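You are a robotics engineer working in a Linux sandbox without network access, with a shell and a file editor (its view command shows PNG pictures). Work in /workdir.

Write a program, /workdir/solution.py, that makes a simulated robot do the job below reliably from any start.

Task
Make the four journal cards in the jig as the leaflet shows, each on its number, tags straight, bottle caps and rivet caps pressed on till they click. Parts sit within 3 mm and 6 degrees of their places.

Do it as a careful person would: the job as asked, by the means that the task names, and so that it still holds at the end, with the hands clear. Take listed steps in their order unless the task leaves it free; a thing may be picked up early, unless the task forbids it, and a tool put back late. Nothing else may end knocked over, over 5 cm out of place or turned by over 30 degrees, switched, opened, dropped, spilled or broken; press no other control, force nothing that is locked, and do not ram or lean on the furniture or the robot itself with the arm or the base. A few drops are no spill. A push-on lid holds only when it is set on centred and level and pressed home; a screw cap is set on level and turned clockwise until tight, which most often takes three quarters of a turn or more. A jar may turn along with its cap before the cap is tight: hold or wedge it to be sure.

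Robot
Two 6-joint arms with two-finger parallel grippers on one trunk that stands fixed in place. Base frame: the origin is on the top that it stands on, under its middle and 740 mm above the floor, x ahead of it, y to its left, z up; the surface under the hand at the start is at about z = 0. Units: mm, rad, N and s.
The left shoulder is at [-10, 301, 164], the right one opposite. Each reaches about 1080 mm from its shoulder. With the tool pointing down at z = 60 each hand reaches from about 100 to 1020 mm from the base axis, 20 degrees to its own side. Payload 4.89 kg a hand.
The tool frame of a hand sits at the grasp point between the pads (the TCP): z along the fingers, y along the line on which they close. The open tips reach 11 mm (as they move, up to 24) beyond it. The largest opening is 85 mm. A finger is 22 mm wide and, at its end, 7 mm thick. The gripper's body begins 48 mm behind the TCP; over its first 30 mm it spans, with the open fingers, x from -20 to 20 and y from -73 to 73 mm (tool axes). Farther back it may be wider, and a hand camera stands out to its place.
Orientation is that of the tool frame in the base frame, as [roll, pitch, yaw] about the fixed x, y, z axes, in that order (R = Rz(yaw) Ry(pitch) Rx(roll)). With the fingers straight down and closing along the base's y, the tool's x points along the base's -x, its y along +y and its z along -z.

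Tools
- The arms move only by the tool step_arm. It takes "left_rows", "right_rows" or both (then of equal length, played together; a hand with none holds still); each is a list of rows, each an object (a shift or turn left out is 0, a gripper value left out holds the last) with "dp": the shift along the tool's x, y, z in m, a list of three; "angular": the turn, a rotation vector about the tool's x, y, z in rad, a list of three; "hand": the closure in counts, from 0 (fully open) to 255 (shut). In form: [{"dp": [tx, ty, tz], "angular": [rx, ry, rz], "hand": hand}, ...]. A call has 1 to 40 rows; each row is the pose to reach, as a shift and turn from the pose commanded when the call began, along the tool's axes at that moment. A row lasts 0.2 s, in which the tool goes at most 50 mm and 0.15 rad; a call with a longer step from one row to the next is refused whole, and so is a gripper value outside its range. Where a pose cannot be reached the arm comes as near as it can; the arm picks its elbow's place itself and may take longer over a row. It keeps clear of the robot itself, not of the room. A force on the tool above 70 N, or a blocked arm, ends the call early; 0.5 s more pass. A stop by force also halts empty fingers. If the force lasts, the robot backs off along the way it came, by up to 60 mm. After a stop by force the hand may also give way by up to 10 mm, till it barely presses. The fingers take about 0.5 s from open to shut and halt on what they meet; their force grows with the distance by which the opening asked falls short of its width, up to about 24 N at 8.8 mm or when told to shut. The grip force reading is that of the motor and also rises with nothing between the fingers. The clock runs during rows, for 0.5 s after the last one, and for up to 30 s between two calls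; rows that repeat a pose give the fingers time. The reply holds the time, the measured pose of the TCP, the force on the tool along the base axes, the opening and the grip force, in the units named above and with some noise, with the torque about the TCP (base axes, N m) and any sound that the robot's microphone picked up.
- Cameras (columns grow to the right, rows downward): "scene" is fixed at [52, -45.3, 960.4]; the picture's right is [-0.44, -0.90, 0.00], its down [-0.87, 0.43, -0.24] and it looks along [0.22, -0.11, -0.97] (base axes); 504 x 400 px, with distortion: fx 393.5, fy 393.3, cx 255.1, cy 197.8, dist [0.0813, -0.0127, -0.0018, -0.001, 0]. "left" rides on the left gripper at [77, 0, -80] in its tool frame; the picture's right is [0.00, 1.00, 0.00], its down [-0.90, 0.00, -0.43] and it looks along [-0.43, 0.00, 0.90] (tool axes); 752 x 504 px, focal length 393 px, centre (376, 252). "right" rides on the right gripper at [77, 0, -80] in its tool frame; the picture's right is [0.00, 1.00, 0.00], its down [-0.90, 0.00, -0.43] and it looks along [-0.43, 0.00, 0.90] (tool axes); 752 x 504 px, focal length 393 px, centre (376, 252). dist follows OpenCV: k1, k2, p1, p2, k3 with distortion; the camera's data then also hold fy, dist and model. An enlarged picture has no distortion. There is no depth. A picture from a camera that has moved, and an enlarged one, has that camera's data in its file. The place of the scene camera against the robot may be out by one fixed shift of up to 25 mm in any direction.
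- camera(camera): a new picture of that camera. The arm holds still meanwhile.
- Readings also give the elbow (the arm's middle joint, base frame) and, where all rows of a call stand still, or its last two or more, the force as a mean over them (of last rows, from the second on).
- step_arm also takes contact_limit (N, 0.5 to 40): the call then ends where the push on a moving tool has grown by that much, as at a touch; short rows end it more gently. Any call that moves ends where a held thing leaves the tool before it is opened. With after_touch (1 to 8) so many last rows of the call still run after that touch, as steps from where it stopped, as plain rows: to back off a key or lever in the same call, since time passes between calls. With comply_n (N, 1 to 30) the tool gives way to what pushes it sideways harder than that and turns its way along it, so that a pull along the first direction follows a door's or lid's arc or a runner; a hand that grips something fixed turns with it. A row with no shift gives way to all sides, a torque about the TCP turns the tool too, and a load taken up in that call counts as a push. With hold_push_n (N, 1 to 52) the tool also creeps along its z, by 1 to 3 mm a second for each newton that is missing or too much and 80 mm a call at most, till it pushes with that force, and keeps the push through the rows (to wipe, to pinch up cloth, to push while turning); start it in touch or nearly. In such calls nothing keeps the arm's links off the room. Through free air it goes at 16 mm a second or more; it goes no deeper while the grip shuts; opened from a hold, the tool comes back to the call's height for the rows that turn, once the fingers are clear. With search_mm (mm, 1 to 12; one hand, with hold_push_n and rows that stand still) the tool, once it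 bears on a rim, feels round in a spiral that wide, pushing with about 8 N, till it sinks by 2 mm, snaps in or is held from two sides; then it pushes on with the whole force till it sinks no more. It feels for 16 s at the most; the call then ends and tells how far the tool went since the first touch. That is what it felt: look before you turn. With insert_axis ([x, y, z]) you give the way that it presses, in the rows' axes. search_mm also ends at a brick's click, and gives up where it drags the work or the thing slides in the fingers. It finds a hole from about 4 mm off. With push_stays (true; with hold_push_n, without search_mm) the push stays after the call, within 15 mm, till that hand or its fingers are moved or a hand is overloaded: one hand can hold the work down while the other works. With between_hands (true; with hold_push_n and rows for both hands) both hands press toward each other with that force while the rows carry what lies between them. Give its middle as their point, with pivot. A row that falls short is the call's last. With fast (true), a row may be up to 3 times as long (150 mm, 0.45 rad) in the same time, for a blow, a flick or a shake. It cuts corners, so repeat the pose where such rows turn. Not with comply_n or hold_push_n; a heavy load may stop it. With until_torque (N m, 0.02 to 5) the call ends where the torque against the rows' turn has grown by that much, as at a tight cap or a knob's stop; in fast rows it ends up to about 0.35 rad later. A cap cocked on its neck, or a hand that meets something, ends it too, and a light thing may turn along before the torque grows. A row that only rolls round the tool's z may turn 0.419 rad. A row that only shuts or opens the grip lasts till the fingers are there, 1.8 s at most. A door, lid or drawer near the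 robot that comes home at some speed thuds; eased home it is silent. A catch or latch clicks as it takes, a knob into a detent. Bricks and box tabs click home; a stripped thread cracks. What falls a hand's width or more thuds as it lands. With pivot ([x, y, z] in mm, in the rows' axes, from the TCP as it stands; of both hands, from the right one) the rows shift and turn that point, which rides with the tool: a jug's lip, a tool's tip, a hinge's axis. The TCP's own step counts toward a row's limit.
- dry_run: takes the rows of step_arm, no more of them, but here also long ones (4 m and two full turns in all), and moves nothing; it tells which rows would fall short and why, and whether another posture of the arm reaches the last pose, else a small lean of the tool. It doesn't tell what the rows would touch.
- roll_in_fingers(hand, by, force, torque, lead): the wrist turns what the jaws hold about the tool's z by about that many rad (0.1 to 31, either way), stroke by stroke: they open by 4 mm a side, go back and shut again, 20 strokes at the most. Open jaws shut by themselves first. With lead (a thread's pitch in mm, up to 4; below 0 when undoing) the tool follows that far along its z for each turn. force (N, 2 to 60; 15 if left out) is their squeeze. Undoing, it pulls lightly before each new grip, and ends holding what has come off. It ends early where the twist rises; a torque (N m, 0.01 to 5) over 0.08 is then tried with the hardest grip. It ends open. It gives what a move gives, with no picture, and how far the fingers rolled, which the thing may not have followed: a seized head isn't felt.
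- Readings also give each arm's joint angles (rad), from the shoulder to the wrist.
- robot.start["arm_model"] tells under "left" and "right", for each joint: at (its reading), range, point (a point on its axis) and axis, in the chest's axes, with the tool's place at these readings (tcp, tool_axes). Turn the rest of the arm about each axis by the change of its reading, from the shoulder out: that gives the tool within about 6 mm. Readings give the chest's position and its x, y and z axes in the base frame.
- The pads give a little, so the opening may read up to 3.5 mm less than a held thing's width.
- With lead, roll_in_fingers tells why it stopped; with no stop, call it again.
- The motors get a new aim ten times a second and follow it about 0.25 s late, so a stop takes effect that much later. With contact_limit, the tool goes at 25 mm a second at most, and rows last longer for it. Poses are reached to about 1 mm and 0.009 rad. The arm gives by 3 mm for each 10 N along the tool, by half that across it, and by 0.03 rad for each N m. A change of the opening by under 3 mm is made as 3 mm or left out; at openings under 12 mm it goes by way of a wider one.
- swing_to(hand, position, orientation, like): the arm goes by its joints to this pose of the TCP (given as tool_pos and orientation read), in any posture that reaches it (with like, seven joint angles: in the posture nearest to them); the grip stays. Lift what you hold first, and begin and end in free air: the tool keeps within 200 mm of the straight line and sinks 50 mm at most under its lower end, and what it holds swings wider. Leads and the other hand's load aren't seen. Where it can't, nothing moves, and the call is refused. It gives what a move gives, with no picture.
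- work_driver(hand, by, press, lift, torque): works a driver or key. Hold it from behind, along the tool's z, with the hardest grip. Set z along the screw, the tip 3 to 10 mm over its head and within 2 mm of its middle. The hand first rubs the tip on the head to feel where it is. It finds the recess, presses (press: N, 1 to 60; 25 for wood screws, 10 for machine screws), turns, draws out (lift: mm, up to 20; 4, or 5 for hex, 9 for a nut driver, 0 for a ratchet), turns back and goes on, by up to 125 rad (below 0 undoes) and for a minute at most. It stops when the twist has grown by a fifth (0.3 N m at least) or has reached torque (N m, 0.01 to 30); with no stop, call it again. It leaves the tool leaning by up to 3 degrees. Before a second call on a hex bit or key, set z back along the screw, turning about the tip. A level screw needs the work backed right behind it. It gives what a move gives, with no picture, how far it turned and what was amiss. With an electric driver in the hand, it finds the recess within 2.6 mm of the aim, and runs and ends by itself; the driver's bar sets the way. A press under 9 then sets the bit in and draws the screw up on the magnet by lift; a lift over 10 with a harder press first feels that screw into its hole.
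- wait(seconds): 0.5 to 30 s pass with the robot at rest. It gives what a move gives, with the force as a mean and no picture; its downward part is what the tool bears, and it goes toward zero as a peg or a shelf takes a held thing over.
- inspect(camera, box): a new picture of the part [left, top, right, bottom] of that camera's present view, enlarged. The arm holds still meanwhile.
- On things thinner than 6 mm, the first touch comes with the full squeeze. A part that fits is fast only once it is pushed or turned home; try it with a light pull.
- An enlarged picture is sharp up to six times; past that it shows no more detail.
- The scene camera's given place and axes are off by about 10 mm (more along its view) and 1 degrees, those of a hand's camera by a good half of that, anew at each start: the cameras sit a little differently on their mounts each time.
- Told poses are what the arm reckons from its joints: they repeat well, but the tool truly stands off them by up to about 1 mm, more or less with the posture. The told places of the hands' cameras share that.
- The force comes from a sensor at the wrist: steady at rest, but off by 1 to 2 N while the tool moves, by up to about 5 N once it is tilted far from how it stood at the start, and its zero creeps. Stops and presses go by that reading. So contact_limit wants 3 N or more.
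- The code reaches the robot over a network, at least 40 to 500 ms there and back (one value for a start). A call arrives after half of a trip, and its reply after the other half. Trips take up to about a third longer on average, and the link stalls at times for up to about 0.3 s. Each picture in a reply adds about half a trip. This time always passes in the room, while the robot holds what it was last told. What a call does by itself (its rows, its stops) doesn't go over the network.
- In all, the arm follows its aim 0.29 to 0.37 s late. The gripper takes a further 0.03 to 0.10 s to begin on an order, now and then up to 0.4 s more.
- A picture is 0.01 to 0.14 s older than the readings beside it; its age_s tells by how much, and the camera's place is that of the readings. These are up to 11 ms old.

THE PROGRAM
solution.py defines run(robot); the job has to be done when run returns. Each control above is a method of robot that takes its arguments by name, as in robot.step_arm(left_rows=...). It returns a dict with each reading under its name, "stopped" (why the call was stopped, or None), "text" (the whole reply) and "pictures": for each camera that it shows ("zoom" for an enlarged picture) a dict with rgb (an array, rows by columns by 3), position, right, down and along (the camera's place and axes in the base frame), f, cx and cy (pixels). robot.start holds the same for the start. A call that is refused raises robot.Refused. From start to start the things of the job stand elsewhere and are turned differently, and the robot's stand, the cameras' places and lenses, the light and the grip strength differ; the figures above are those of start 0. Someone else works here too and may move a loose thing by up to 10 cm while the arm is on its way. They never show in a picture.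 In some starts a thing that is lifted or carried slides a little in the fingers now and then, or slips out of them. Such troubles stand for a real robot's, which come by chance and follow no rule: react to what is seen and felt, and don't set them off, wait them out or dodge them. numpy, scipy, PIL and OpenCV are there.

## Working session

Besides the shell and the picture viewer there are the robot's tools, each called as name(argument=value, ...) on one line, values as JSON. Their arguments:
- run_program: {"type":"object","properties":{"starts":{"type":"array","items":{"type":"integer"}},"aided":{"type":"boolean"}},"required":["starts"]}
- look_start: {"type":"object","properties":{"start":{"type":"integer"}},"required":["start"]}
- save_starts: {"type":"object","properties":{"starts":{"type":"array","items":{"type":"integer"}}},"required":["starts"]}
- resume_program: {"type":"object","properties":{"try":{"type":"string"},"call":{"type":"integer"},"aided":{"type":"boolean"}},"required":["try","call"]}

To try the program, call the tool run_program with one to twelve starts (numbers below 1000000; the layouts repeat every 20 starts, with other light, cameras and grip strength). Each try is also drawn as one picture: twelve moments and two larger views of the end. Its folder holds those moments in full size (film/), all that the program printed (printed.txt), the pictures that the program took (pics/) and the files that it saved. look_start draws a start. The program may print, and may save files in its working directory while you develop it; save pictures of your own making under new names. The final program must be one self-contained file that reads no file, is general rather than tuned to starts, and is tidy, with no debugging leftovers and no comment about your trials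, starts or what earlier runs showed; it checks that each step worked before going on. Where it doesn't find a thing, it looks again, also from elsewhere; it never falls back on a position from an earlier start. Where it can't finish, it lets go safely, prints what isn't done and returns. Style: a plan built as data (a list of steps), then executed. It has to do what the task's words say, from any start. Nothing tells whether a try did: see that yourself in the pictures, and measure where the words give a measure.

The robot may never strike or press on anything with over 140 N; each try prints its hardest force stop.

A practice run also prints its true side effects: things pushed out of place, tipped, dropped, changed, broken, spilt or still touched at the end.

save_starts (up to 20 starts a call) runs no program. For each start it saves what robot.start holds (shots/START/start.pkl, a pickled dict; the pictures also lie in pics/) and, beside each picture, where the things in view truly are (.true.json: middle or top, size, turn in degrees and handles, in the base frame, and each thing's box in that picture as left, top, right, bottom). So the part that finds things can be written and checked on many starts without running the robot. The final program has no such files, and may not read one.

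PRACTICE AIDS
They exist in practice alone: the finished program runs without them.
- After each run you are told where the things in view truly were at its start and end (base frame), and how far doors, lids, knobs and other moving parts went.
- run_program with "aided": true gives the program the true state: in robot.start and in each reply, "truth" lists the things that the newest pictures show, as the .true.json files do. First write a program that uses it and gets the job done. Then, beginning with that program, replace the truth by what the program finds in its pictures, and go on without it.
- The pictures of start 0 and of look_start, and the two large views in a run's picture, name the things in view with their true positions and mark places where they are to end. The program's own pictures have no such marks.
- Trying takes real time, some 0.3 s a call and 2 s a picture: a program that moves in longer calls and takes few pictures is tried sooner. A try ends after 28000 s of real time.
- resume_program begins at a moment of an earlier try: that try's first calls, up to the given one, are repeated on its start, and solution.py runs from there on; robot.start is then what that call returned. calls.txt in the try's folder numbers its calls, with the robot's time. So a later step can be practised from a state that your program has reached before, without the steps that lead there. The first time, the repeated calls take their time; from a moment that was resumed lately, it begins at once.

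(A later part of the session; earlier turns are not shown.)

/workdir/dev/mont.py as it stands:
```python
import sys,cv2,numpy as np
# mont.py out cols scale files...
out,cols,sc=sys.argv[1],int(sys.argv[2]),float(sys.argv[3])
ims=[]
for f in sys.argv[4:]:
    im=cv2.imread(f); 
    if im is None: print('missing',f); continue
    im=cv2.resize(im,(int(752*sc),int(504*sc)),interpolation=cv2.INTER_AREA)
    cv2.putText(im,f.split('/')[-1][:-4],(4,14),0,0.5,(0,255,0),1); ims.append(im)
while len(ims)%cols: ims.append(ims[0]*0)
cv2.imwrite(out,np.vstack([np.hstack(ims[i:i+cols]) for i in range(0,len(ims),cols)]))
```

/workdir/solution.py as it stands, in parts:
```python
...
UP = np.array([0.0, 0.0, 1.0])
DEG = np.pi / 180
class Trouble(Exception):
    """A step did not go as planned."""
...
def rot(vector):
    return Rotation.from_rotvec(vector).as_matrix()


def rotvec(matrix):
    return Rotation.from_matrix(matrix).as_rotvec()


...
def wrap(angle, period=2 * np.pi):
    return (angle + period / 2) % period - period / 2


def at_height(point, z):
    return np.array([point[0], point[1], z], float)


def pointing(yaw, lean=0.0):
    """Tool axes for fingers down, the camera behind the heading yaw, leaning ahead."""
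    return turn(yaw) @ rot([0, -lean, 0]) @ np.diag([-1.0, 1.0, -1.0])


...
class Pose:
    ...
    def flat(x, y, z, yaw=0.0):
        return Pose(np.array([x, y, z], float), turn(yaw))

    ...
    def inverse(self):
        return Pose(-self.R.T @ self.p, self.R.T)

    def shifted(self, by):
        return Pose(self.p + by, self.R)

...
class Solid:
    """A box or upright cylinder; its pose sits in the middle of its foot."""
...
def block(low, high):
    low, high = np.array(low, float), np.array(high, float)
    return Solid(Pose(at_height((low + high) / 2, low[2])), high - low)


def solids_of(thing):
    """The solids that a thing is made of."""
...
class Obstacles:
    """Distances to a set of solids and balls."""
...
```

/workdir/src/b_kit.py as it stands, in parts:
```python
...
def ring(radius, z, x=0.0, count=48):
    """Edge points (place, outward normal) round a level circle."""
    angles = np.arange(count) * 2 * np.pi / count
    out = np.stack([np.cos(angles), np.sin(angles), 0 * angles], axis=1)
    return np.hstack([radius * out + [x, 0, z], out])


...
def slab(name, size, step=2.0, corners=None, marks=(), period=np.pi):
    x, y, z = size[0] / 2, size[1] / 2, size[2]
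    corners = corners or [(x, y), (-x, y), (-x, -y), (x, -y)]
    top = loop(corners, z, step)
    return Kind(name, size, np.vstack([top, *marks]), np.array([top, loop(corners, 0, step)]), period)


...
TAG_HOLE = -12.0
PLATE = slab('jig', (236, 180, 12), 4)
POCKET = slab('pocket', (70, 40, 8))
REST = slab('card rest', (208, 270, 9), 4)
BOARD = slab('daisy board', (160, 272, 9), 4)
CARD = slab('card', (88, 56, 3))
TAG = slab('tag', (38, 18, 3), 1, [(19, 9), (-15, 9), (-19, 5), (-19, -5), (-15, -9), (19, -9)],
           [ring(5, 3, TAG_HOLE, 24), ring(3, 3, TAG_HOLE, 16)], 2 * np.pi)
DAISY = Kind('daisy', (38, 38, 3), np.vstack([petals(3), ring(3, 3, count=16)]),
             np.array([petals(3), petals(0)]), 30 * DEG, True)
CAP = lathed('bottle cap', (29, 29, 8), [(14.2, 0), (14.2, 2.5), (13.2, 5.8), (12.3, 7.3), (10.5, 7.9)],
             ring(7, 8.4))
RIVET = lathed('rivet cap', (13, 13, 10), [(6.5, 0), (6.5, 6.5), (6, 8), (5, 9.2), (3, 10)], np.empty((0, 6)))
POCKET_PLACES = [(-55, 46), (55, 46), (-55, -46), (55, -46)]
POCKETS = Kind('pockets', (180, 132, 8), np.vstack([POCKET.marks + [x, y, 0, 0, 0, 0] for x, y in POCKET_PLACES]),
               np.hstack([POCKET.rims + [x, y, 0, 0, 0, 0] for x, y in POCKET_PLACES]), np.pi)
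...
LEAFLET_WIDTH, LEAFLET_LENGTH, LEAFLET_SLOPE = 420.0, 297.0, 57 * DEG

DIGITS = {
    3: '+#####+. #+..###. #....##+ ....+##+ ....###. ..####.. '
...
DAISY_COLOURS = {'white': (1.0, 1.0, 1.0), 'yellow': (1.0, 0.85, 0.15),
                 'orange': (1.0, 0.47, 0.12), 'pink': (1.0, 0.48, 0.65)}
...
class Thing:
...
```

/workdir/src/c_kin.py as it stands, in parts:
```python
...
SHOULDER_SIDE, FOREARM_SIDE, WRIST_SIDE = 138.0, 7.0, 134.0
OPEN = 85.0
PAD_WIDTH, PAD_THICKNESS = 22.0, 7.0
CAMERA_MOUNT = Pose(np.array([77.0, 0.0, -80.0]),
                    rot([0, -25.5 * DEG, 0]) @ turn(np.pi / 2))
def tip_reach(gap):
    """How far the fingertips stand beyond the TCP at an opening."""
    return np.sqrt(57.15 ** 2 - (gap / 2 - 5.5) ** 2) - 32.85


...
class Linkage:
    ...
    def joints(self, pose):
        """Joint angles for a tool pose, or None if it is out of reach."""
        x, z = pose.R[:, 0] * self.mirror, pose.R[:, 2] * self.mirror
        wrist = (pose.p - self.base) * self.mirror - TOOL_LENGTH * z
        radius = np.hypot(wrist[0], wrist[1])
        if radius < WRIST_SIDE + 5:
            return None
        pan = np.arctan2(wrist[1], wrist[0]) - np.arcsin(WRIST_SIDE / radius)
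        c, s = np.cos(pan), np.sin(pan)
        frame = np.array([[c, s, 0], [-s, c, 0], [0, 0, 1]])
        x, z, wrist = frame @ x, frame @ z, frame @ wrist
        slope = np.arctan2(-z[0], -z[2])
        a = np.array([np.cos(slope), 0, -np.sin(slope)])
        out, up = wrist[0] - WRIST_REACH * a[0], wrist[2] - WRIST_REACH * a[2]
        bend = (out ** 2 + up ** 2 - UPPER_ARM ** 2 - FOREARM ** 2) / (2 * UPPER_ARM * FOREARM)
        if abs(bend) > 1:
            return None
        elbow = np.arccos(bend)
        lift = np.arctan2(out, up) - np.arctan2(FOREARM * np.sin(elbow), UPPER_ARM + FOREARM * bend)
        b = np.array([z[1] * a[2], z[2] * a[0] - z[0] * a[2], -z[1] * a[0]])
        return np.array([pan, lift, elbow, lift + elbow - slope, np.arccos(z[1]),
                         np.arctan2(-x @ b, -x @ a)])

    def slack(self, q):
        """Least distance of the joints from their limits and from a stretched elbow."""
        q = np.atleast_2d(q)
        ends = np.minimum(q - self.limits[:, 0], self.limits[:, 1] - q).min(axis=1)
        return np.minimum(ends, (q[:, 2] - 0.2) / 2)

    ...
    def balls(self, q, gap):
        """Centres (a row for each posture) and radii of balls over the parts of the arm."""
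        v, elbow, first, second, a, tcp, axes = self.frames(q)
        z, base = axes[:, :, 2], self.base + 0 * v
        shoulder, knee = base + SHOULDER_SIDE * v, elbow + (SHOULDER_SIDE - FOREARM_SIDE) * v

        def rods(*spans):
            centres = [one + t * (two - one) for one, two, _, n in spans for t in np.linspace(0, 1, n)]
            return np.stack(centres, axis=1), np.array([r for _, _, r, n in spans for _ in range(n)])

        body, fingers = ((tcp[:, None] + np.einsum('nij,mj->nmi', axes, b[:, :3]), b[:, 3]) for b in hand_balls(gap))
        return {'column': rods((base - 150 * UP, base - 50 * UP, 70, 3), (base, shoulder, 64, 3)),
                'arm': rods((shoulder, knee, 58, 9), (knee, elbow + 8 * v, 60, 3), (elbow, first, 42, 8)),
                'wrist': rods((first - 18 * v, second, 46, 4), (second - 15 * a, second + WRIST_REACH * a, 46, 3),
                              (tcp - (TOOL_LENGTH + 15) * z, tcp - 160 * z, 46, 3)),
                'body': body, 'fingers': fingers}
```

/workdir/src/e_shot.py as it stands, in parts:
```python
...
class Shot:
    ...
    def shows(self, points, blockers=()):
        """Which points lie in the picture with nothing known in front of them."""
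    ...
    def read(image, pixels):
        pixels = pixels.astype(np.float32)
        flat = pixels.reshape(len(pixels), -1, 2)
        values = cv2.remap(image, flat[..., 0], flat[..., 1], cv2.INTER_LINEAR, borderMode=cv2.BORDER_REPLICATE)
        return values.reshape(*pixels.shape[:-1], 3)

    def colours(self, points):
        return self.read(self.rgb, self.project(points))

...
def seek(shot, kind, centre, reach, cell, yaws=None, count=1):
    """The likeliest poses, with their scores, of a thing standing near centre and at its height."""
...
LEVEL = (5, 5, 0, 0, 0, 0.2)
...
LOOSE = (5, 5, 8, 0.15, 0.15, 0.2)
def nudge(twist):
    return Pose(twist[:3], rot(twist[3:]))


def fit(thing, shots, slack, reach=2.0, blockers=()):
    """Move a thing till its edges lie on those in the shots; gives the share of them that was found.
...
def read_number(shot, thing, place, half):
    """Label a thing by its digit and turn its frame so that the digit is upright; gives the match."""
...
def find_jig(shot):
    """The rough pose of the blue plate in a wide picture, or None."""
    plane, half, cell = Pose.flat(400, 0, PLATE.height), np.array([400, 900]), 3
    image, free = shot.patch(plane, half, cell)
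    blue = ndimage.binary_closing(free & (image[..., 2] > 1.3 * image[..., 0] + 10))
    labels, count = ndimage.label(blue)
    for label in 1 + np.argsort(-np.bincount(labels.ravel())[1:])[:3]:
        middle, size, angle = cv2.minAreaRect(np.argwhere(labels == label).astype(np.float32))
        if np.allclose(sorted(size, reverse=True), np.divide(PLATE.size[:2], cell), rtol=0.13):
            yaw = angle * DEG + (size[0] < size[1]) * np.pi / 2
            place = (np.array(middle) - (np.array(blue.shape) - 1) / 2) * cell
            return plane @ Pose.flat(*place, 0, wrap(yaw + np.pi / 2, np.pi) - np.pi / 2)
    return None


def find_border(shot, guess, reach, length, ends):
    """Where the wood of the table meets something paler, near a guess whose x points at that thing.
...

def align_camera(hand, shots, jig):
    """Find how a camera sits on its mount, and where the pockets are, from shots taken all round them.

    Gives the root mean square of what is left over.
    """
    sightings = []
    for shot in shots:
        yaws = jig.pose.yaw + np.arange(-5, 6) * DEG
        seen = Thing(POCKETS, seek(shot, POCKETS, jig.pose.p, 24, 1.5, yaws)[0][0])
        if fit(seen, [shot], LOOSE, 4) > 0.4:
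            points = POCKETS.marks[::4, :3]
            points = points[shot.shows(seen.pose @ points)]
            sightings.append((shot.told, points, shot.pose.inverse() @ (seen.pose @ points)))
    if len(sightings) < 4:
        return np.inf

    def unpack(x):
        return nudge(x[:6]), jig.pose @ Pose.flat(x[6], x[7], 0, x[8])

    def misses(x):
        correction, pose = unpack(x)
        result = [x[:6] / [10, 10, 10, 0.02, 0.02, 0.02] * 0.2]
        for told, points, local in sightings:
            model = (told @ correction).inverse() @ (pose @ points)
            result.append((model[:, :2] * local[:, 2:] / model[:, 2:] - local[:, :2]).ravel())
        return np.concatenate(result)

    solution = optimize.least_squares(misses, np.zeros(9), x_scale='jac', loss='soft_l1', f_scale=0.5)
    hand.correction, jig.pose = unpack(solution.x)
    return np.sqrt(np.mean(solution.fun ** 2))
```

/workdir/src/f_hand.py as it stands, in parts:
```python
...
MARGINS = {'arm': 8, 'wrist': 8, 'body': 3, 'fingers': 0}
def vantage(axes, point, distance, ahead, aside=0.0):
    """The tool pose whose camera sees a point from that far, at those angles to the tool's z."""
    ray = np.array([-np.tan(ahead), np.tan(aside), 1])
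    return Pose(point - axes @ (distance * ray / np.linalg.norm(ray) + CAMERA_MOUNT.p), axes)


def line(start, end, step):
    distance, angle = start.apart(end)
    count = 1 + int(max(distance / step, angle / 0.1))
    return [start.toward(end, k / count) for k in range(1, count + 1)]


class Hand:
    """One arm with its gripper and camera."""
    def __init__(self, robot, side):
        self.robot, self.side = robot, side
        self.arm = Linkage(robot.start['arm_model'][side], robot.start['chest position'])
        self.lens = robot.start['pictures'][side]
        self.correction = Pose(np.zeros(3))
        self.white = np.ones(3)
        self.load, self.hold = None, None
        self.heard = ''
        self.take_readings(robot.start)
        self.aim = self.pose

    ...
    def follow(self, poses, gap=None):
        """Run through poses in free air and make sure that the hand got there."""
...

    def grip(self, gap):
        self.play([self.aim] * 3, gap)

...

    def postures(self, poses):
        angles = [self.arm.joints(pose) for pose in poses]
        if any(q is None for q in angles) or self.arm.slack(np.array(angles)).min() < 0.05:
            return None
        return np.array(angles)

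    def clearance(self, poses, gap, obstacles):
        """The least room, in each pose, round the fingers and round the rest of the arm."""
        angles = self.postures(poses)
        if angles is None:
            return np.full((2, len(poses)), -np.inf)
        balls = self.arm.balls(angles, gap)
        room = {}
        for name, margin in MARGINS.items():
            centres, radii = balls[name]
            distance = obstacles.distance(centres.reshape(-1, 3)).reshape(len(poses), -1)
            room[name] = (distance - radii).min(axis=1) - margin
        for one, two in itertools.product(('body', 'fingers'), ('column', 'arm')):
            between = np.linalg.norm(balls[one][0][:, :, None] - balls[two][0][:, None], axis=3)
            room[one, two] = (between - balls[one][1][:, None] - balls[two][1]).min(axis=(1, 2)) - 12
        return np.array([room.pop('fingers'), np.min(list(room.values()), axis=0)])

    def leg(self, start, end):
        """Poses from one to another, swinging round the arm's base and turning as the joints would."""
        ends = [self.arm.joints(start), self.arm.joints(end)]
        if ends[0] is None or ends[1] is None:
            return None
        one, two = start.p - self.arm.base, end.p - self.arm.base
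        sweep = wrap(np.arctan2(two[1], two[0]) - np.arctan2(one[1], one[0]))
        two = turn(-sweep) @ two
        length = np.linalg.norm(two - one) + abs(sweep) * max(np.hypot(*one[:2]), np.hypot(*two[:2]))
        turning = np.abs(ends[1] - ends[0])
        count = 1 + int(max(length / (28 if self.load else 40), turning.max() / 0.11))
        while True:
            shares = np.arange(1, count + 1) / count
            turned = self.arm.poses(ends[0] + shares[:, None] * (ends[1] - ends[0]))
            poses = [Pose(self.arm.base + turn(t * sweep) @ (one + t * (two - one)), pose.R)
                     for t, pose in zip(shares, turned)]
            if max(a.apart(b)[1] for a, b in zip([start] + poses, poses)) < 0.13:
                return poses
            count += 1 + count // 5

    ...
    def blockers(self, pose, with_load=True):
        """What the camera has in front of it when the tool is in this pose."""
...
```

View /workdir/tmp/a.png

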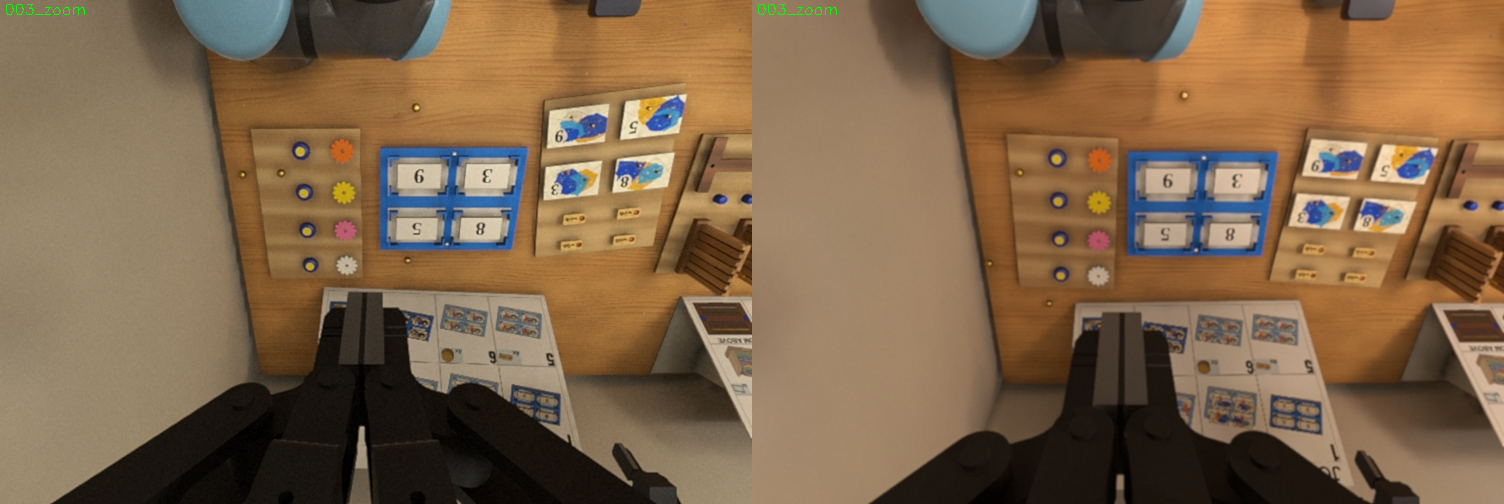

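```bash
cd /workdir; python - <<'E'
s=open('src/b_kit.py').read()
s=s.replace("[(14.2, 0), (14.2, 2.5), (13.2, 5.8), (12.3, 7.3), (10.5, 7.9)],\n             ring(7, 8.4))","[(14.6, 0), (14.5, 2.5), (13.6, 5.8), (12.7, 7.3), (10.5, 7.9)],\n             ring(7.1, 8.4))")
open('src/b_kit.py','w').write(s)

s=open('src/f_hand.py').read()
a=s.index("    def postures(self, poses):"); b=s.index("    def leg(self")
s=s[:a]+'''    def clearance(self, poses, gap, obstacles):
        """The least room, in each pose, round the fingers and round the rest of the arm."""
        result = np.full((2, len(poses)), -np.inf)
        angles = np.array([self.arm.joints(pose) for pose in poses])
        within = self.arm.slack(angles) > 0.05
        if not within.any():
            return result
        balls = self.arm.balls(angles[within], gap)
        room = {}
        for name, margin in MARGINS.items():
            centres, radii = balls[name]
            distance = obstacles.distance(centres.reshape(-1, 3)).reshape(len(centres), -1)
            room[name] = (distance - radii).min(axis=1) - margin
        for one, two in itertools.product(('body', 'fingers'), ('column', 'arm')):
            between = np.linalg.norm(balls[one][0][:, :, None] - balls[two][0][:, None], axis=3)
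            room[one, two] = (between - balls[one][1][:, None] - balls[two][1]).min(axis=(1, 2)) - 12
        result[:, within] = room.pop('fingers'), np.min(list(room.values()), axis=0)
        return result

    def effort(self, pose):
        """How far the joints have to turn to a pose."""
        return np.abs(self.arm.joints(pose) - self.angles).max()

'''+s[b:]
s=s.replace('''        ends = [self.arm.joints(start), self.arm.joints(end)]
        if ends[0] is None or ends[1] is None:
''','''        ends = [self.arm.joints(start), self.arm.joints(end)]
        if np.isnan(ends).any():
''')
open('src/f_hand.py','w').write(s)

s=open('src/c_kin.py').read()
s=s.replace('"""Joint angles for a tool pose, or None if it is out of reach."""','"""Joint angles for a tool pose; NaN if it is out of reach."""')
s=s.replace("            return None\n","            return np.full(6, np.nan)\n")
s=s.replace("""        return {'column': rods((base - 150 * UP, base - 50 * UP, 70, 3), (base, shoulder, 64, 3)),
                'arm': rods((shoulder, knee, 58, 9),""","""        root = shoulder + 0.25 * (knee - shoulder)
        return {'column': rods((base - 150 * UP, base - 50 * UP, 70, 3), (base, shoulder, 64, 3), (shoulder, root, 58, 3)),
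                'arm': rods((root, knee, 58, 7),""")
open('src/c_kin.py','w').write(s)

s=open('src/e_shot.py').read()
a=s.index("def align_camera")
s=s[:a]+'''def align_camera(hand, shots, jig):
    """Find how a camera sits on its mount, and where the pockets are, from shots taken all round them.

    Gives the root mean square of what is left over.
    """
    sightings = []
    for shot in shots:
        yaws = jig.pose.yaw + np.arange(-5, 6) * DEG
        seen = Thing(POCKETS, seek(shot, POCKETS, jig.pose.p, 24, 1.5, yaws)[0][0])
        if fit(seen, [shot], LOOSE, 3) > 0.4:
            points = POCKETS.marks[::4, :3]
            points = points[shot.shows(seen.pose @ points)]
            sightings.append((shot.told, points, shot.pose.inverse() @ (seen.pose @ points)))
    if len(sightings) < 4:
        return np.inf

    def unpack(x):
        return nudge(x[:6]), jig.pose @ Pose.flat(x[6], x[7], 0, x[8])

    def misses(x):
        correction, pose = unpack(x)
        result = [0.2 * x[:6] / [10, 10, 10, 0.02, 0.02, 0.02]]
        for told, points, local in sightings:
            model = (told @ correction).inverse() @ (pose @ points)
            result.append((model[:, :2] * local[:, 2:] / model[:, 2:] - local[:, :2]).ravel())
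        return np.concatenate(result)

    solution = optimize.least_squares(misses, np.zeros(9), x_scale='jac', loss='soft_l1', f_scale=0.3)
    hand.correction, jig.pose = unpack(solution.x)
    return np.sqrt(np.mean(solution.fun ** 2))


def tint(shot, thing, radius, x=0.0, z=None):
    """The colours, white balanced, on a circle on top of a thing."""
    points = ring(radius, thing.kind.height if z is None else z, x, 24)[:, :3]
    return shot.colours(thing.pose @ points) / shot.hand.white + 0.01


def recognise(shot, thing):
    """Whether a thing has the looks of its kind; cards and daisies get their label."""
    if thing.kind is CARD:
        return read_number(shot, thing, *CARD_DIGIT) > 0.6
    if thing.kind is DAISY:
        colour = np.median(tint(shot, thing, 9), axis=0)
        thing.label = min(DAISY_COLOURS, key=lambda name: np.linalg.norm(colour / colour[0] - DAISY_COLOURS[name]))
        thing.pose = thing.pose @ Pose.flat(0, 0, 0, wrap(thing.pose.yaw, DAISY.period) - thing.pose.yaw - np.pi / 2)
        return True
    if thing.kind is CAP:
        disc, skirt = (np.median(tint(shot, thing, radius), axis=0) for radius in (4, 9.5))
        return disc[2] < 0.5 * disc[0] and skirt[2] > 1.2 * skirt[0]
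    if thing.kind is TAG:
        eyelet, body = (np.median(tint(shot, thing, radius, TAG_HOLE), axis=0) for radius in (4, 6.2))
        return eyelet[1] / eyelet[0] < 0.8 * body[1] / body[0]
    dome = np.vstack([tint(shot, thing, radius, z=7) for radius in (0.8, 2, 3.2, 4.4)])
    red, green, blue = np.median(dome, axis=0)
    return blue < 0.36 * red and 0.5 * red < green and dome[:, 1].max() > 1.35 * green


def spot(shot, kind, centre, reach):
    """The parts of a kind that a shot shows near centre and at about its height, the clearest first."""
    found = []
    for pose, score in seek(shot, kind, centre, reach, 1.5 if kind is CARD else 1.0, count=8):
        if score > 0.25:
            thing = Thing(kind, pose)
            share = fit(thing, [shot], LEVEL, 2.5)
            if share > 0.45 and recognise(shot, thing):
                found.append(thing)
    return found
'''
open('src/e_shot.py','w').write(s)
s=open('src/b_kit.py').read()
s=s.replace("DIGITS = {","POCKET_DIGIT, CARD_DIGIT = ((0, 0), (7.25, 11.35)), ((27, 11.7), (5.45, 8.7))\nDIGITS = {")
open('src/b_kit.py','w').write(s)
E
cat > src/g_hold.py <<'E'


# ---------------------------------------------------------------- ways to hold a part

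@dataclass
class Handling:
    """How a kind of part is held and fitted; heights count from its foot."""
    width: float            # between the pads
    play: float             # by how much more they open
    headings: range         # of the hand against the part, in degrees
    leans: tuple            # of the hand, in degrees
    depths: tuple           # heights of the fingertips, the best first
    highest: float          # that the pads' end may lie when the hand leans
    lying: float            # the foot's height where the part is laid out
    stand: tuple            # the size of what it lies on there
    lead: float             # how far above its seat it first meets the posts or guides
    engaged: float          # how far above its seat it is safe to let go
    loose: float = 0.0      # how far above its seat it rests till it is pressed on
    middle: float = 0.0     # where along its x it is held


HANDLING = {
    CARD: Handling(56, 12, range(0, 360, 180), (0, -10, 10), (-3, 0.6), 0, 17, (72, 42), 5, 3.5),
    DAISY: Handling(36.9, 10, range(15, 360, 30), (0, -10, 10), (-1.2, 0.6), -0.2, 17, (16, 16), 8, 5),
    CAP: Handling(29, 10, range(0, 360, 15), (0, -12, 12, -22, 22), (-0.5, 0.6), 2.5, 15, (16, 16), 5, 3.5, 1.3),
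    TAG: Handling(18, 10, range(0, 360, 180), (0, -10, 10), (-1, 0.6), 0, 17, (32, 10), 8, 5, middle=-6),
    RIVET: Handling(13, 9, range(0, 360, 15), (0, -12, 12, -22, 22, -32, 32, 42), (0.9,), 4.2, 4, (), 5, 3.5, 1.9)}


@dataclass(eq=False)
class Hold:
    tool: Pose              # in the part's frame
    width: float
    heading: float
    family: tuple           # holds of a family differ only in their heading
    cost: float


def holds_of(kind):
    way, holds = HANDLING[kind], []
    for heading, lean, depth in itertools.product(way.headings, way.leans, way.depths):
        slope = np.tan(abs(lean) * DEG)
        inset = min(PAD_WIDTH / 2 * np.cos(lean * DEG), 3.3 / max(slope, 1e-6))
        if lean and depth != way.depths[0]:
            continue
        side, axes = np.sign(lean) or 1, pointing(0, lean * DEG)
        corner = np.array([-side * inset, 0, min(depth, way.highest - inset * slope) if lean else depth])
        tool = Pose(corner - axes @ [side * PAD_WIDTH / 2, 0, tip_reach(way.width)], axes)
        holds.append(Hold(Pose.flat(way.middle, 0, 0, heading * DEG) @ tool, way.width, heading * DEG,
                          (lean, depth), abs(lean) / 6 + 2 * way.depths.index(depth)))
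    return holds


HOLDS = {kind: holds_of(kind) for kind in HANDLING}
HOVER = 82.0


def hovering(tool):
    """The pose, straight back from this one, in which the fingers clear all the parts."""
    return tool.shifted(tool.R[:, 2] * min(0, tool.p[2] - HOVER) / -tool.R[2, 2])


def tips_below(tool, width, level):
    """How far the fingertips reach below a level."""
    return level - (tool @ [[side * PAD_WIDTH / 2, 0, tip_reach(width)] for side in (-1, 1)])[:, 2].min()
E
cat > src/h_cell.py <<'E'


# ---------------------------------------------------------------- the workplace

TABLE = block((-400, -2000, -200), (1500, 2000, 0))
MAST = block((-50, -50, 0), (50, 50, 1200))
CLUTTER_HEIGHT, WORK_HEIGHT = 125.0, 46.0
TILE = np.array([105.0, 130.0])


def corners(centre, half):
    return centre + np.array(list(itertools.product(*((-h, h) for h in np.broadcast_to(half, 2)), (0, 15))))


class Cell:
    """The two hands and what is known of the things round them."""

    def __init__(self, robot):
        self.hands = [Hand(robot, 'right'), Hand(robot, 'left')]
        self.active = self.hands[0]
        self.tall = [MAST, block((150, -2000, 0), (1500, 2000, CLUTTER_HEIGHT))]
        self.low = [TABLE]
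        self.pockets = {}
        self.loose = []
        self.placed = {}
        self.tiles = []
        self.viewpoints = []

    # ---- getting about

    def solids(self, without=None):
        things = [*self.pockets.values(), *self.loose, *self.placed.values()]
        return self.low + [solid for thing in things if thing is not without for solid in solids_of(thing)]

    def near(self, point, reach, without=None):
        return [solid for solid in self.solids(without)
                if np.hypot(*(solid.pose.p - point)[:2]) < reach + np.hypot(*solid.size[:2]) / 2]

    def cover(self, thing):
        """The solids that may hide a thing's edges."""
        return [solid for solid in self.near(thing.pose.p, thing.kind.radius + 15, thing)
                if solid.pose.p[2] + solid.size[2] > thing.pose.p[2] + 2.5]

    def obstacles(self, hand, solids=None, parked=True):
        """What a hand has to avoid: these solids, or else all the work as one slab."""
        other, = (one for one in self.hands if one is not hand)
        balls = other.arm.balls(other.arm.joints(other.home) if parked else other.angles, other.gap).values()
        if solids is None:
            solids = [block((-400, -2000, -200), (1500, 2000, WORK_HEIGHT))]
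        return Obstacles(self.tall + solids, (np.vstack([centres[0] for centres, _ in balls]),
                                              np.concatenate([radii for _, radii in balls]) + 15))

    def fly(self, hand, goal, gap=None):
        hand.rise()
        route = hand.route(goal, hand.gap if gap is None else gap, self.obstacles(hand, parked=False))
        if route is None:
            raise Trouble(f'the {hand.side} arm has no free way')
        hand.follow(route, gap)

    def park(self, hand):
        if hand.aim.apart(hand.home)[0] > 5:
            self.fly(hand, hand.home)

    def travel(self, hand, goal, gap=None):
        if hand is not self.active:
            self.park(self.active)
            self.active = hand
        self.fly(hand, goal, gap)

    def vantages(self, hand, point, distance):
        """Free poses from which a hand's camera sees a point, each with its cost and heading."""
        options = [(abs(lean + 8) / 20 + abs(aside) / 15, heading,
                    vantage(pointing(heading * DEG, lean * DEG), point, distance, 17 * DEG, aside * DEG))
                   for heading in range(0, 360, 30) for lean in (0, -15, 15, 30) for aside in (0, -22, 22)]
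        obstacles = self.obstacles(hand)
        room = hand.clearance([pose for *_, pose in options], OPEN, obstacles).min(axis=0)
        shares, walls = np.linspace(0.15, 1, 8)[:, None], self.obstacles(hand, [])
        return [option for option, free in zip(options, room > 12)
                if free and walls.distance(point + shares * (option[2] @ CAMERA_MOUNT.p - point)).min() > 0]

    def look(self, point, half, distance):
        """A shot of the surroundings of a point, from a place that has not been used for it yet."""
        used = [eye for target, eye in self.viewpoints if np.linalg.norm(target - point) < 30]
        options = []
        for hand in self.hands:
            for cost, _, pose in self.vantages(hand, point, distance) if hand.aligned else ():
                repeats = sum(np.linalg.norm(pose @ CAMERA_MOUNT.p - eye) < distance / 4 for eye in used)
                options.append((cost + 2 * repeats + 0.3 * hand.effort(pose) + (hand is not self.active), hand, pose))
        if not options:
            raise Trouble('there is no free view')
        _, hand, pose = min(options, key=lambda option: option[0])
        self.viewpoints.append((point, pose @ CAMERA_MOUNT.p))
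        self.travel(hand, pose, OPEN)
        shot = hand.shoot(corners(point, half))
        shot.blockers += self.tall
        return shot

    # ---- the first survey

    def survey(self):
        for hand in self.hands:
            hand.follow([hand.aim])
            self.park(hand)
        overview, jig = self.overview()
        self.find_walls(overview, jig)
        for hand in self.hands:
            self.align(hand, jig, overview)
        if not self.pockets:
            raise Trouble('the pockets of the jig cannot be made out')
        self.scan()
        self.find_boards(overview)

    def overview(self):
        for hand, heading in itertools.product(self.hands, (0, 25, -25)):
            self.travel(hand, Pose(hand.home.p + [70, 0, 0], pointing(heading * DEG)), OPEN)
            shot = hand.shoot()
            pose = find_jig(shot)
            if pose is not None:
                return shot, Thing(POCKETS, pose)
        raise Trouble('the jig is nowhere to be seen')

    def find_walls(self, shot, jig):
        """Set out the side wall, the leaning leaflet with the wall behind it, and the clutter on the left."""
        x, y, _ = jig.pose.p
        wall, _ = find_border(shot, Pose.flat(400, y - 420, 0, -np.pi / 2), (220, 0), 500, False)
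        side = Solid(wall @ Pose.flat(200, 0, 0), (400, 3000, 1500))
        shot.blockers.append(side)
        edge, _ = find_border(shot, Pose.flat(x + 200, y, 0), (100, 150), LEAFLET_WIDTH, True)
        shot.blockers.pop()
        slope = Pose(np.zeros(3), rot([0, -LEAFLET_SLOPE, 0]))
        leaflet = Solid(edge @ slope @ Pose.flat(LEAFLET_LENGTH / 2, 0, -10), (LEAFLET_LENGTH, LEAFLET_WIDTH + 10, 10))
        back = edge.p[0] + LEAFLET_LENGTH * np.cos(LEAFLET_SLOPE)
        self.tall = [MAST, side, leaflet, block((back, -2000, 0), (1500, 2000, 1500)),
                     block((150, y + 400, 0), (back, 2000, CLUTTER_HEIGHT)),
                     block((edge.p[0] - 40, y + 330, 0), (back, 2000, 280))]
        xs = np.arange(x - 165, back - TILE[0] / 2, 2 * TILE[0])
        ys = np.linspace(wall.p[1] + TILE[1] - 10, y + 400 - TILE[1], 1 + int((y + 400 - wall.p[1]) / TILE[1] / 2))
        self.tiles = [np.array([min(u, edge.p[0] - 50) if abs(v - edge.p[1]) < 200 else u, v, 0])
                      for k, v in enumerate(ys) for u in xs[::(-1) ** k]]

    def align(self, hand, jig, overview):
        """Calibrate a hand's camera on the empty jig; the first hand also reads the pockets' numbers."""
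        shots, seen = [], Thing(POCKETS, jig.pose)
        for first in (0, 30):
            for heading in range(first - 180, 180, 60):
                distance = 210 if heading % 120 == first else 310
                options = [(cost + abs(wrap(other - heading, 360)) / 20, pose)
                           for cost, other, pose in self.vantages(hand, jig.top, distance)]
                if options:
                    self.travel(hand, min(options, key=lambda option: option[0])[1], OPEN)
                    shots.append(hand.shoot(corners(jig.top, 100)))
            hand.aligned = min(align_camera(hand, shots, seen) for _ in range(3)) < 0.35
            if hand.aligned:
                break
        if not hand.aligned:
            return
        pockets = [Thing(POCKET, seen.pose @ Pose.flat(*place, 0)) for place in POCKET_PLACES]
        hand.white = np.median([tint(shot, pocket, 16)[::6] for shot in shots for pocket in pockets], axis=(0, 1))
        if not self.pockets:
            jig.pose = seen.pose
            for pocket in pockets:
                read_number(max(shots, key=lambda shot: read_number(shot, pocket, *POCKET_DIGIT)), pocket, *POCKET_DIGIT)
                self.pockets[pocket.label] = pocket
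            self.low += solids_of(Thing(PLATE, jig.pose.shifted(-PLATE.height * UP)))
        if hand is overview.hand:
            self.find_walls(overview, jig)

    def scan(self):
        """Look over the whole table for the parts as they are laid out."""
        for tile in self.tiles:
            try:
                shot = self.look(tile, TILE + 50, 430)
            except Trouble:
                continue
            for kind, way in HANDLING.items():
                for part in spot(shot, kind, at_height(tile, way.lying), TILE + 5):
                    if self.note(part) and way.stand:
                        self.low.append(Solid(Pose(at_height(part.pose.p, 0), part.pose.R),
                                              (*way.stand, way.lying), kind.round))

    def find_boards(self, shot):
        for board, kinds in ((REST, (CARD, TAG)), (BOARD, (DAISY, CAP))):
            places = [part.pose.p for part in self.loose if part.kind in kinds]
            if places:
                centre = at_height(np.mean(places, axis=0), 0)
                thing = Thing(board, seek(shot, board, centre, 50, 2.5, np.arange(-104, -75) * DEG)[0][0])
                fit(thing, [shot], LEVEL, 4)
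                self.low += solids_of(thing)

    # ---- keeping track of the parts

    def note(self, part):
        """Add a part to the loose ones unless it is known already."""
        for other in [*self.loose, *self.placed.values()]:
            apart = np.hypot(*(other.pose.p - part.pose.p)[:2])
            if other.kind is part.kind and apart < 0.8 * part.kind.size[1]:
                return False
        self.loose = [other for other in self.loose if part.label is None or str(other) != str(part)] + [part]
        return True
E
python - <<'E'
s=open('/workdir/src/f_hand.py').read()
s=s.replace("""        self.correction = Pose(np.zeros(3))
""","""        self.home = Pose(self.arm.base + [140, -np.sign(self.arm.base[1]) * WRIST_SIDE, 396], pointing(0))
        self.correction, self.aligned = Pose(np.zeros(3)), False
""")
s=s.replace('''    def grip(self, gap):''','''    def rise(self):
        """Draw the fingers straight back till they clear all the parts."""
        if self.aim.p[2] < HOVER - 3:
            start = self.aim.shifted(-4 * self.aim.R[:, 2])
            self.follow([start] + line(start, hovering(self.aim), 14))

    def grip(self, gap):''')
open('/workdir/src/f_hand.py','w').write(s)
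E
cat > dev/dbg_survey.py <<'E'
import pickle, time
def run(robot):
    np.set_printoptions(precision=2, suppress=True, linewidth=200)
    log = open('log.txt', 'w')
    shots = []
    old = Hand.shoot
    def shoot(self, *a, **k):
        s = old(self, *a, **k); shots.append(s); return s
    Hand.shoot = shoot
    olda = align_camera
    def al(hand, *a):
        r = olda(hand, *a); print(hand.side, round(r, 3), hand.correction.p, rotvec(hand.correction.R)*1000, a[1].pose.p, a[1].pose.yaw/DEG, file=log); return r
    globals()['align_camera'] = al
    cell = Cell(robot)
    t = time.time()
    try:
        cell.survey()
    finally:
        for h in cell.hands: h.robot = None
        for s in shots: s.rgb = s.rgb.astype(np.uint8); s.tone = None
        pickle.dump(dict(shots=[dict(rgb=s.rgb, told=(s.told.p, s.told.R), f=s.focal, middle=s.middle, side=s.hand.side) for s in shots],
                         cal={h.side: (h.correction.p, h.correction.R, h.white) for h in cell.hands},
                         tiles=cell.tiles, vp=cell.viewpoints,
                         things=[(t.kind.name, t.pose.p, t.pose.R, t.label) for t in cell.loose + list(cell.pockets.values())],
                         solids=[(s.pose.p, s.pose.R, s.size, s.round) for s in cell.tall + cell.low]), open('state.pkl', 'wb'))
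        for p in sorted(cell.loose, key=str): print(p, p.pose.p, round(p.pose.yaw/DEG, 1), file=log)
        log.close()
    print([sum(p.kind is k for p in cell.loose) for k in HANDLING], [h.aligned for h in cell.hands], list(cell.pockets), round(time.time()-t))
E
cat src/*.py dev/dbg_survey.py > solution.py; python -c "import solution"
```

```text
(no output)
```

run_program(starts=[0,14], aided=true)

```text
start 0: the program ran to its end; ended at 118 s after 51 calls; force stops 0; side effects: none; picture: runs/014_start0/film.png
truly, at the start (base frame, mm): number eight card middle [284.0, 146.0, 23.0], turned -83.0 degrees; yellow daisy middle [316.0, -337.0, 19.0], turned -90.0 degrees; wish tag middle [353.0, 143.0, 19.0], turned -83.0 degrees; number five card middle [198.0, 136.0, 23.0], turned -83.0 degrees; white daisy middle [452.0, -337.0, 19.0], turned -90.0 degrees; wish tag middle [363.0, 54.0, 19.0], turned -83.0 degrees; number three card middle [297.0, 35.0, 23.0], turned -83.0 degrees; orange daisy middle [248.0, -337.0, 19.0], turned -90.0 degrees; wish tag middle [402.0, 149.0, 19.0], turned -83.0 degrees; number nine card middle [211.0, 25.0, 23.0], turned -83.0 degrees; pink daisy middle [384.0, -337.0, 19.0], turned -90.0 degrees; wish tag middle [413.0, 60.0, 19.0], turned -83.0 degrees; navy bottle cap middle [248.0, -403.0, 19.0], turned -90.0 degrees; brass rivet cap middle [285.0, -440.0, 14.0], turned -152.0 degrees; navy bottle cap middle [316.0, -403.0, 19.0], turned -90.0 degrees; brass rivet cap middle [290.0, -507.0, 5.0], turned -166.0 degrees
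truly, at the end (base frame, mm): number eight card middle [284.0, 146.0, 23.0], turned -83.0 degrees; wish tag middle [353.0, 143.0, 19.0], turned -83.0 degrees; number five card middle [198.0, 136.0, 23.0], turned -83.0 degrees; white daisy middle [452.0, -337.0, 19.0], turned -90.0 degrees; wish tag middle [363.0, 54.0, 19.0], turned -83.0 degrees; number three card middle [297.0, 35.0, 23.0], turned -83.0 degrees; wish tag middle [402.0, 149.0, 19.0], turned -83.0 degrees; number nine card middle [211.0, 25.0, 23.0], turned -83.0 degrees; wish tag middle [413.0, 60.0, 19.0], turned -83.0 degrees; brass rivet cap middle [450.0, -227.0, 5.0], turned -6.0 degrees; grooved side middle [418.0, 276.0, 66.0], turned -90.0 degrees; grooved side middle [418.0, 356.0, 66.0], turned -90.0 degrees; card leaflet middle [611.0, -177.0, 133.0], turned -93.0 degrees; card rest middle [296.0, 91.0, 9.0], turned -83.0 degrees; blue finial middle [330.0, 292.0, 17.0], turned -90.0 degrees; frame rest middle [350.0, 316.0, 11.0], turned -90.0 degrees
[4, 4, 4, 4, 3] [np.True_, np.True_] [8, 5, 3, 9] 53

start 14: the program crashed; ended at 62 s after 23 calls; force stops 0; side effects: none; picture: runs/014_start14/film.png
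truly, at the start (base frame, mm): number eight card middle [322.0, -150.0, 23.0], turned -92.0 degrees; yellow daisy middle [316.0, -637.0, 19.0], turned -90.0 degrees; wish tag middle [389.0, -163.0, 19.0], turned -92.0 degrees; number five card middle [236.0, -148.0, 23.0], turned -92.0 degrees; white daisy middle [452.0, -637.0, 19.0], turned -90.0 degrees; wish tag middle [387.0, -253.0, 19.0], turned -92.0 degrees; number three card middle [318.0, -262.0, 23.0], turned -92.0 degrees; orange daisy middle [248.0, -637.0, 19.0], turned -90.0 degrees; wish tag middle [439.0, -165.0, 19.0], turned -92.0 degrees; number nine card middle [232.0, -260.0, 23.0], turned -92.0 degrees; pink daisy middle [384.0, -637.0, 19.0], turned -90.0 degrees; wish tag middle [437.0, -255.0, 19.0], turned -92.0 degrees; navy bottle cap middle [248.0, -703.0, 19.0], turned -90.0 degrees; brass rivet cap middle [631.0, -759.0, 5.0], turned -12.0 degrees; navy bottle cap middle [316.0, -703.0, 19.0], turned -90.0 degrees; brass rivet cap middle [97.0, -611.0, 5.0], turned 71.0 degrees
truly, at the end (base frame, mm): number eight card middle [322.0, -150.0, 23.0], turned -92.0 degrees; yellow daisy middle [316.0, -637.0, 19.0], turned -90.0 degrees; wish tag middle [389.0, -163.0, 19.0], turned -92.0 degrees; number five card middle [236.0, -148.0, 23.0], turned -92.0 degrees; white daisy middle [452.0, -637.0, 19.0], turned -90.0 degrees; wish tag middle [387.0, -253.0, 19.0], turned -92.0 degrees; number three card middle [318.0, -262.0, 23.0], turned -92.0 degrees; orange daisy middle [248.0, -637.0, 19.0], turned -90.0 degrees; wish tag middle [439.0, -165.0, 19.0], turned -92.0 degrees; number nine card middle [232.0, -260.0, 23.0], turned -92.0 degrees; pink daisy middle [384.0,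 -637.0, 19.0], turned -90.0 degrees; wish tag middle [437.0, -255.0, 19.0], turned -92.0 degrees; navy bottle cap middle [248.0, -703.0, 19.0], turned -90.0 degrees; brass rivet cap middle [631.0, -759.0, 5.0], turned -12.0 degrees; navy bottle cap middle [316.0, -703.0, 19.0], turned -90.0 degrees; brass rivet cap middle [97.0, -611.0, 5.0], turned 71.0 degrees
Traceback (most recent call last):
  File "solution.py", line 1125, in run
    cell.survey()
    ~~~~~~~~~~~^^
  File "solution.py", line 1016, in survey
    self.align(hand, jig, overview)
    ~~~~~~~~~~^^^^^^^^^^^^^^^^^^^^^
  File "solution.py", line 1059, in align
    self.travel(hand, min(options, key=lambda option: option[0])[1], OPEN)
    ~~~~~~~~~~~^^^^^^^^^^^^^^^^^^^^^^^^^^^^^^^^^^^^^^^^^^^^^^^^^^^^^^^^^^^
  File "solution.py", line 977, in travel
    self.fly(hand, goal, gap)
    ~~~~~~~~^^^^^^^^^^^^^^^^^
  File "solution.py", line 966, in fly
    raise Trouble(f'the {hand.side} arm has no free way')
<run_path>.Trouble: the left arm has no free way
```

```bash
cd /workdir; cat runs/014_start0/log.txt runs/014_start14/log.txt; python dev/mont.py tmp/a.png 5 0.4 runs/014_start0/pics/*zoom.png
```

```text
right 0.867 [ 4.19  3.77 -6.65] [ -1.8  -40.12 222.44] [ 335.74 -160.76   12.  ] -102.90961390801256
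right 0.112 [ 3.67  2.77 -8.97] [-4.63 -5.03 10.9 ] [ 334.86 -159.8    12.  ] -90.64954099203258
right 0.112 [ 3.67  2.77 -8.97] [-4.64 -5.06 11.02] [ 334.86 -159.8    12.  ] -90.65694811326411
left 0.32 [-0.71 -2.62 -8.63] [ 0.42 -0.94 49.17] [ 336.08 -160.38   12.  ] -92.44890699082298
left 0.118 [-0.88 -2.84 -8.92] [-0.37  1.11 37.97] [ 336.04 -160.34   12.  ] -91.80033500882728
left 0.118 [-0.88 -2.84 -8.92] [-0.36  1.12 37.86] [ 336.04 -160.34   12.  ] -91.79332644617028
bottle cap [ 248.17 -404.84   15.  ] 0.0
bottle cap [ 384.79 -403.25   15.  ] 0.0
bottle cap [ 452.18 -404.25   15.  ] -0.0
bottle cap [ 316.79 -402.54   15.  ] -0.0
card 3 [295.03  35.34  17.  ] -84.0
card 5 [198.3  135.43  17.  ] -84.0
card 8 [283.41 146.37  17.  ] -84.0
card 9 [210.03  23.76  17.  ] -84.0
daisy orange [ 249.28 -338.69   17.  ] -90.7
daisy pink [ 385.23 -337.2    17.  ] -90.6
daisy white [ 453.31 -337.99   17.  ] -90.6
daisy yellow [ 317.17 -336.53   17.  ] -90.7
rivet cap [ 283.83 -439.17    4.  ] -0.0
rivet cap [ 289.41 -505.62    4.  ] 0.0
rivet cap [ 449.82 -227.52    4.  ] -0.0
tag [361.83  53.18  17.  ] -83.9
tag [411.61  58.37  17.  ] -84.1
tag [352.32 142.76  17.  ] -83.7
tag [402.1  148.12  17.  ] -83.8
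right 0.989 [ 2.45 -2.99  6.53] [  0.81  -3.49 -21.14] [ 335.26 -459.49   12.  ] -88.94585268703193
right 0.111 [ 2.15 -2.33  7.08] [ 3.16 -4.3  -9.13] [ 335.23 -459.54   12.  ] -89.63249427977476
right 0.111 [ 2.15 -2.33  7.08] [ 3.16 -4.3  -9.12] [ 335.23 -459.54   12.  ] -89.6330832024812
```

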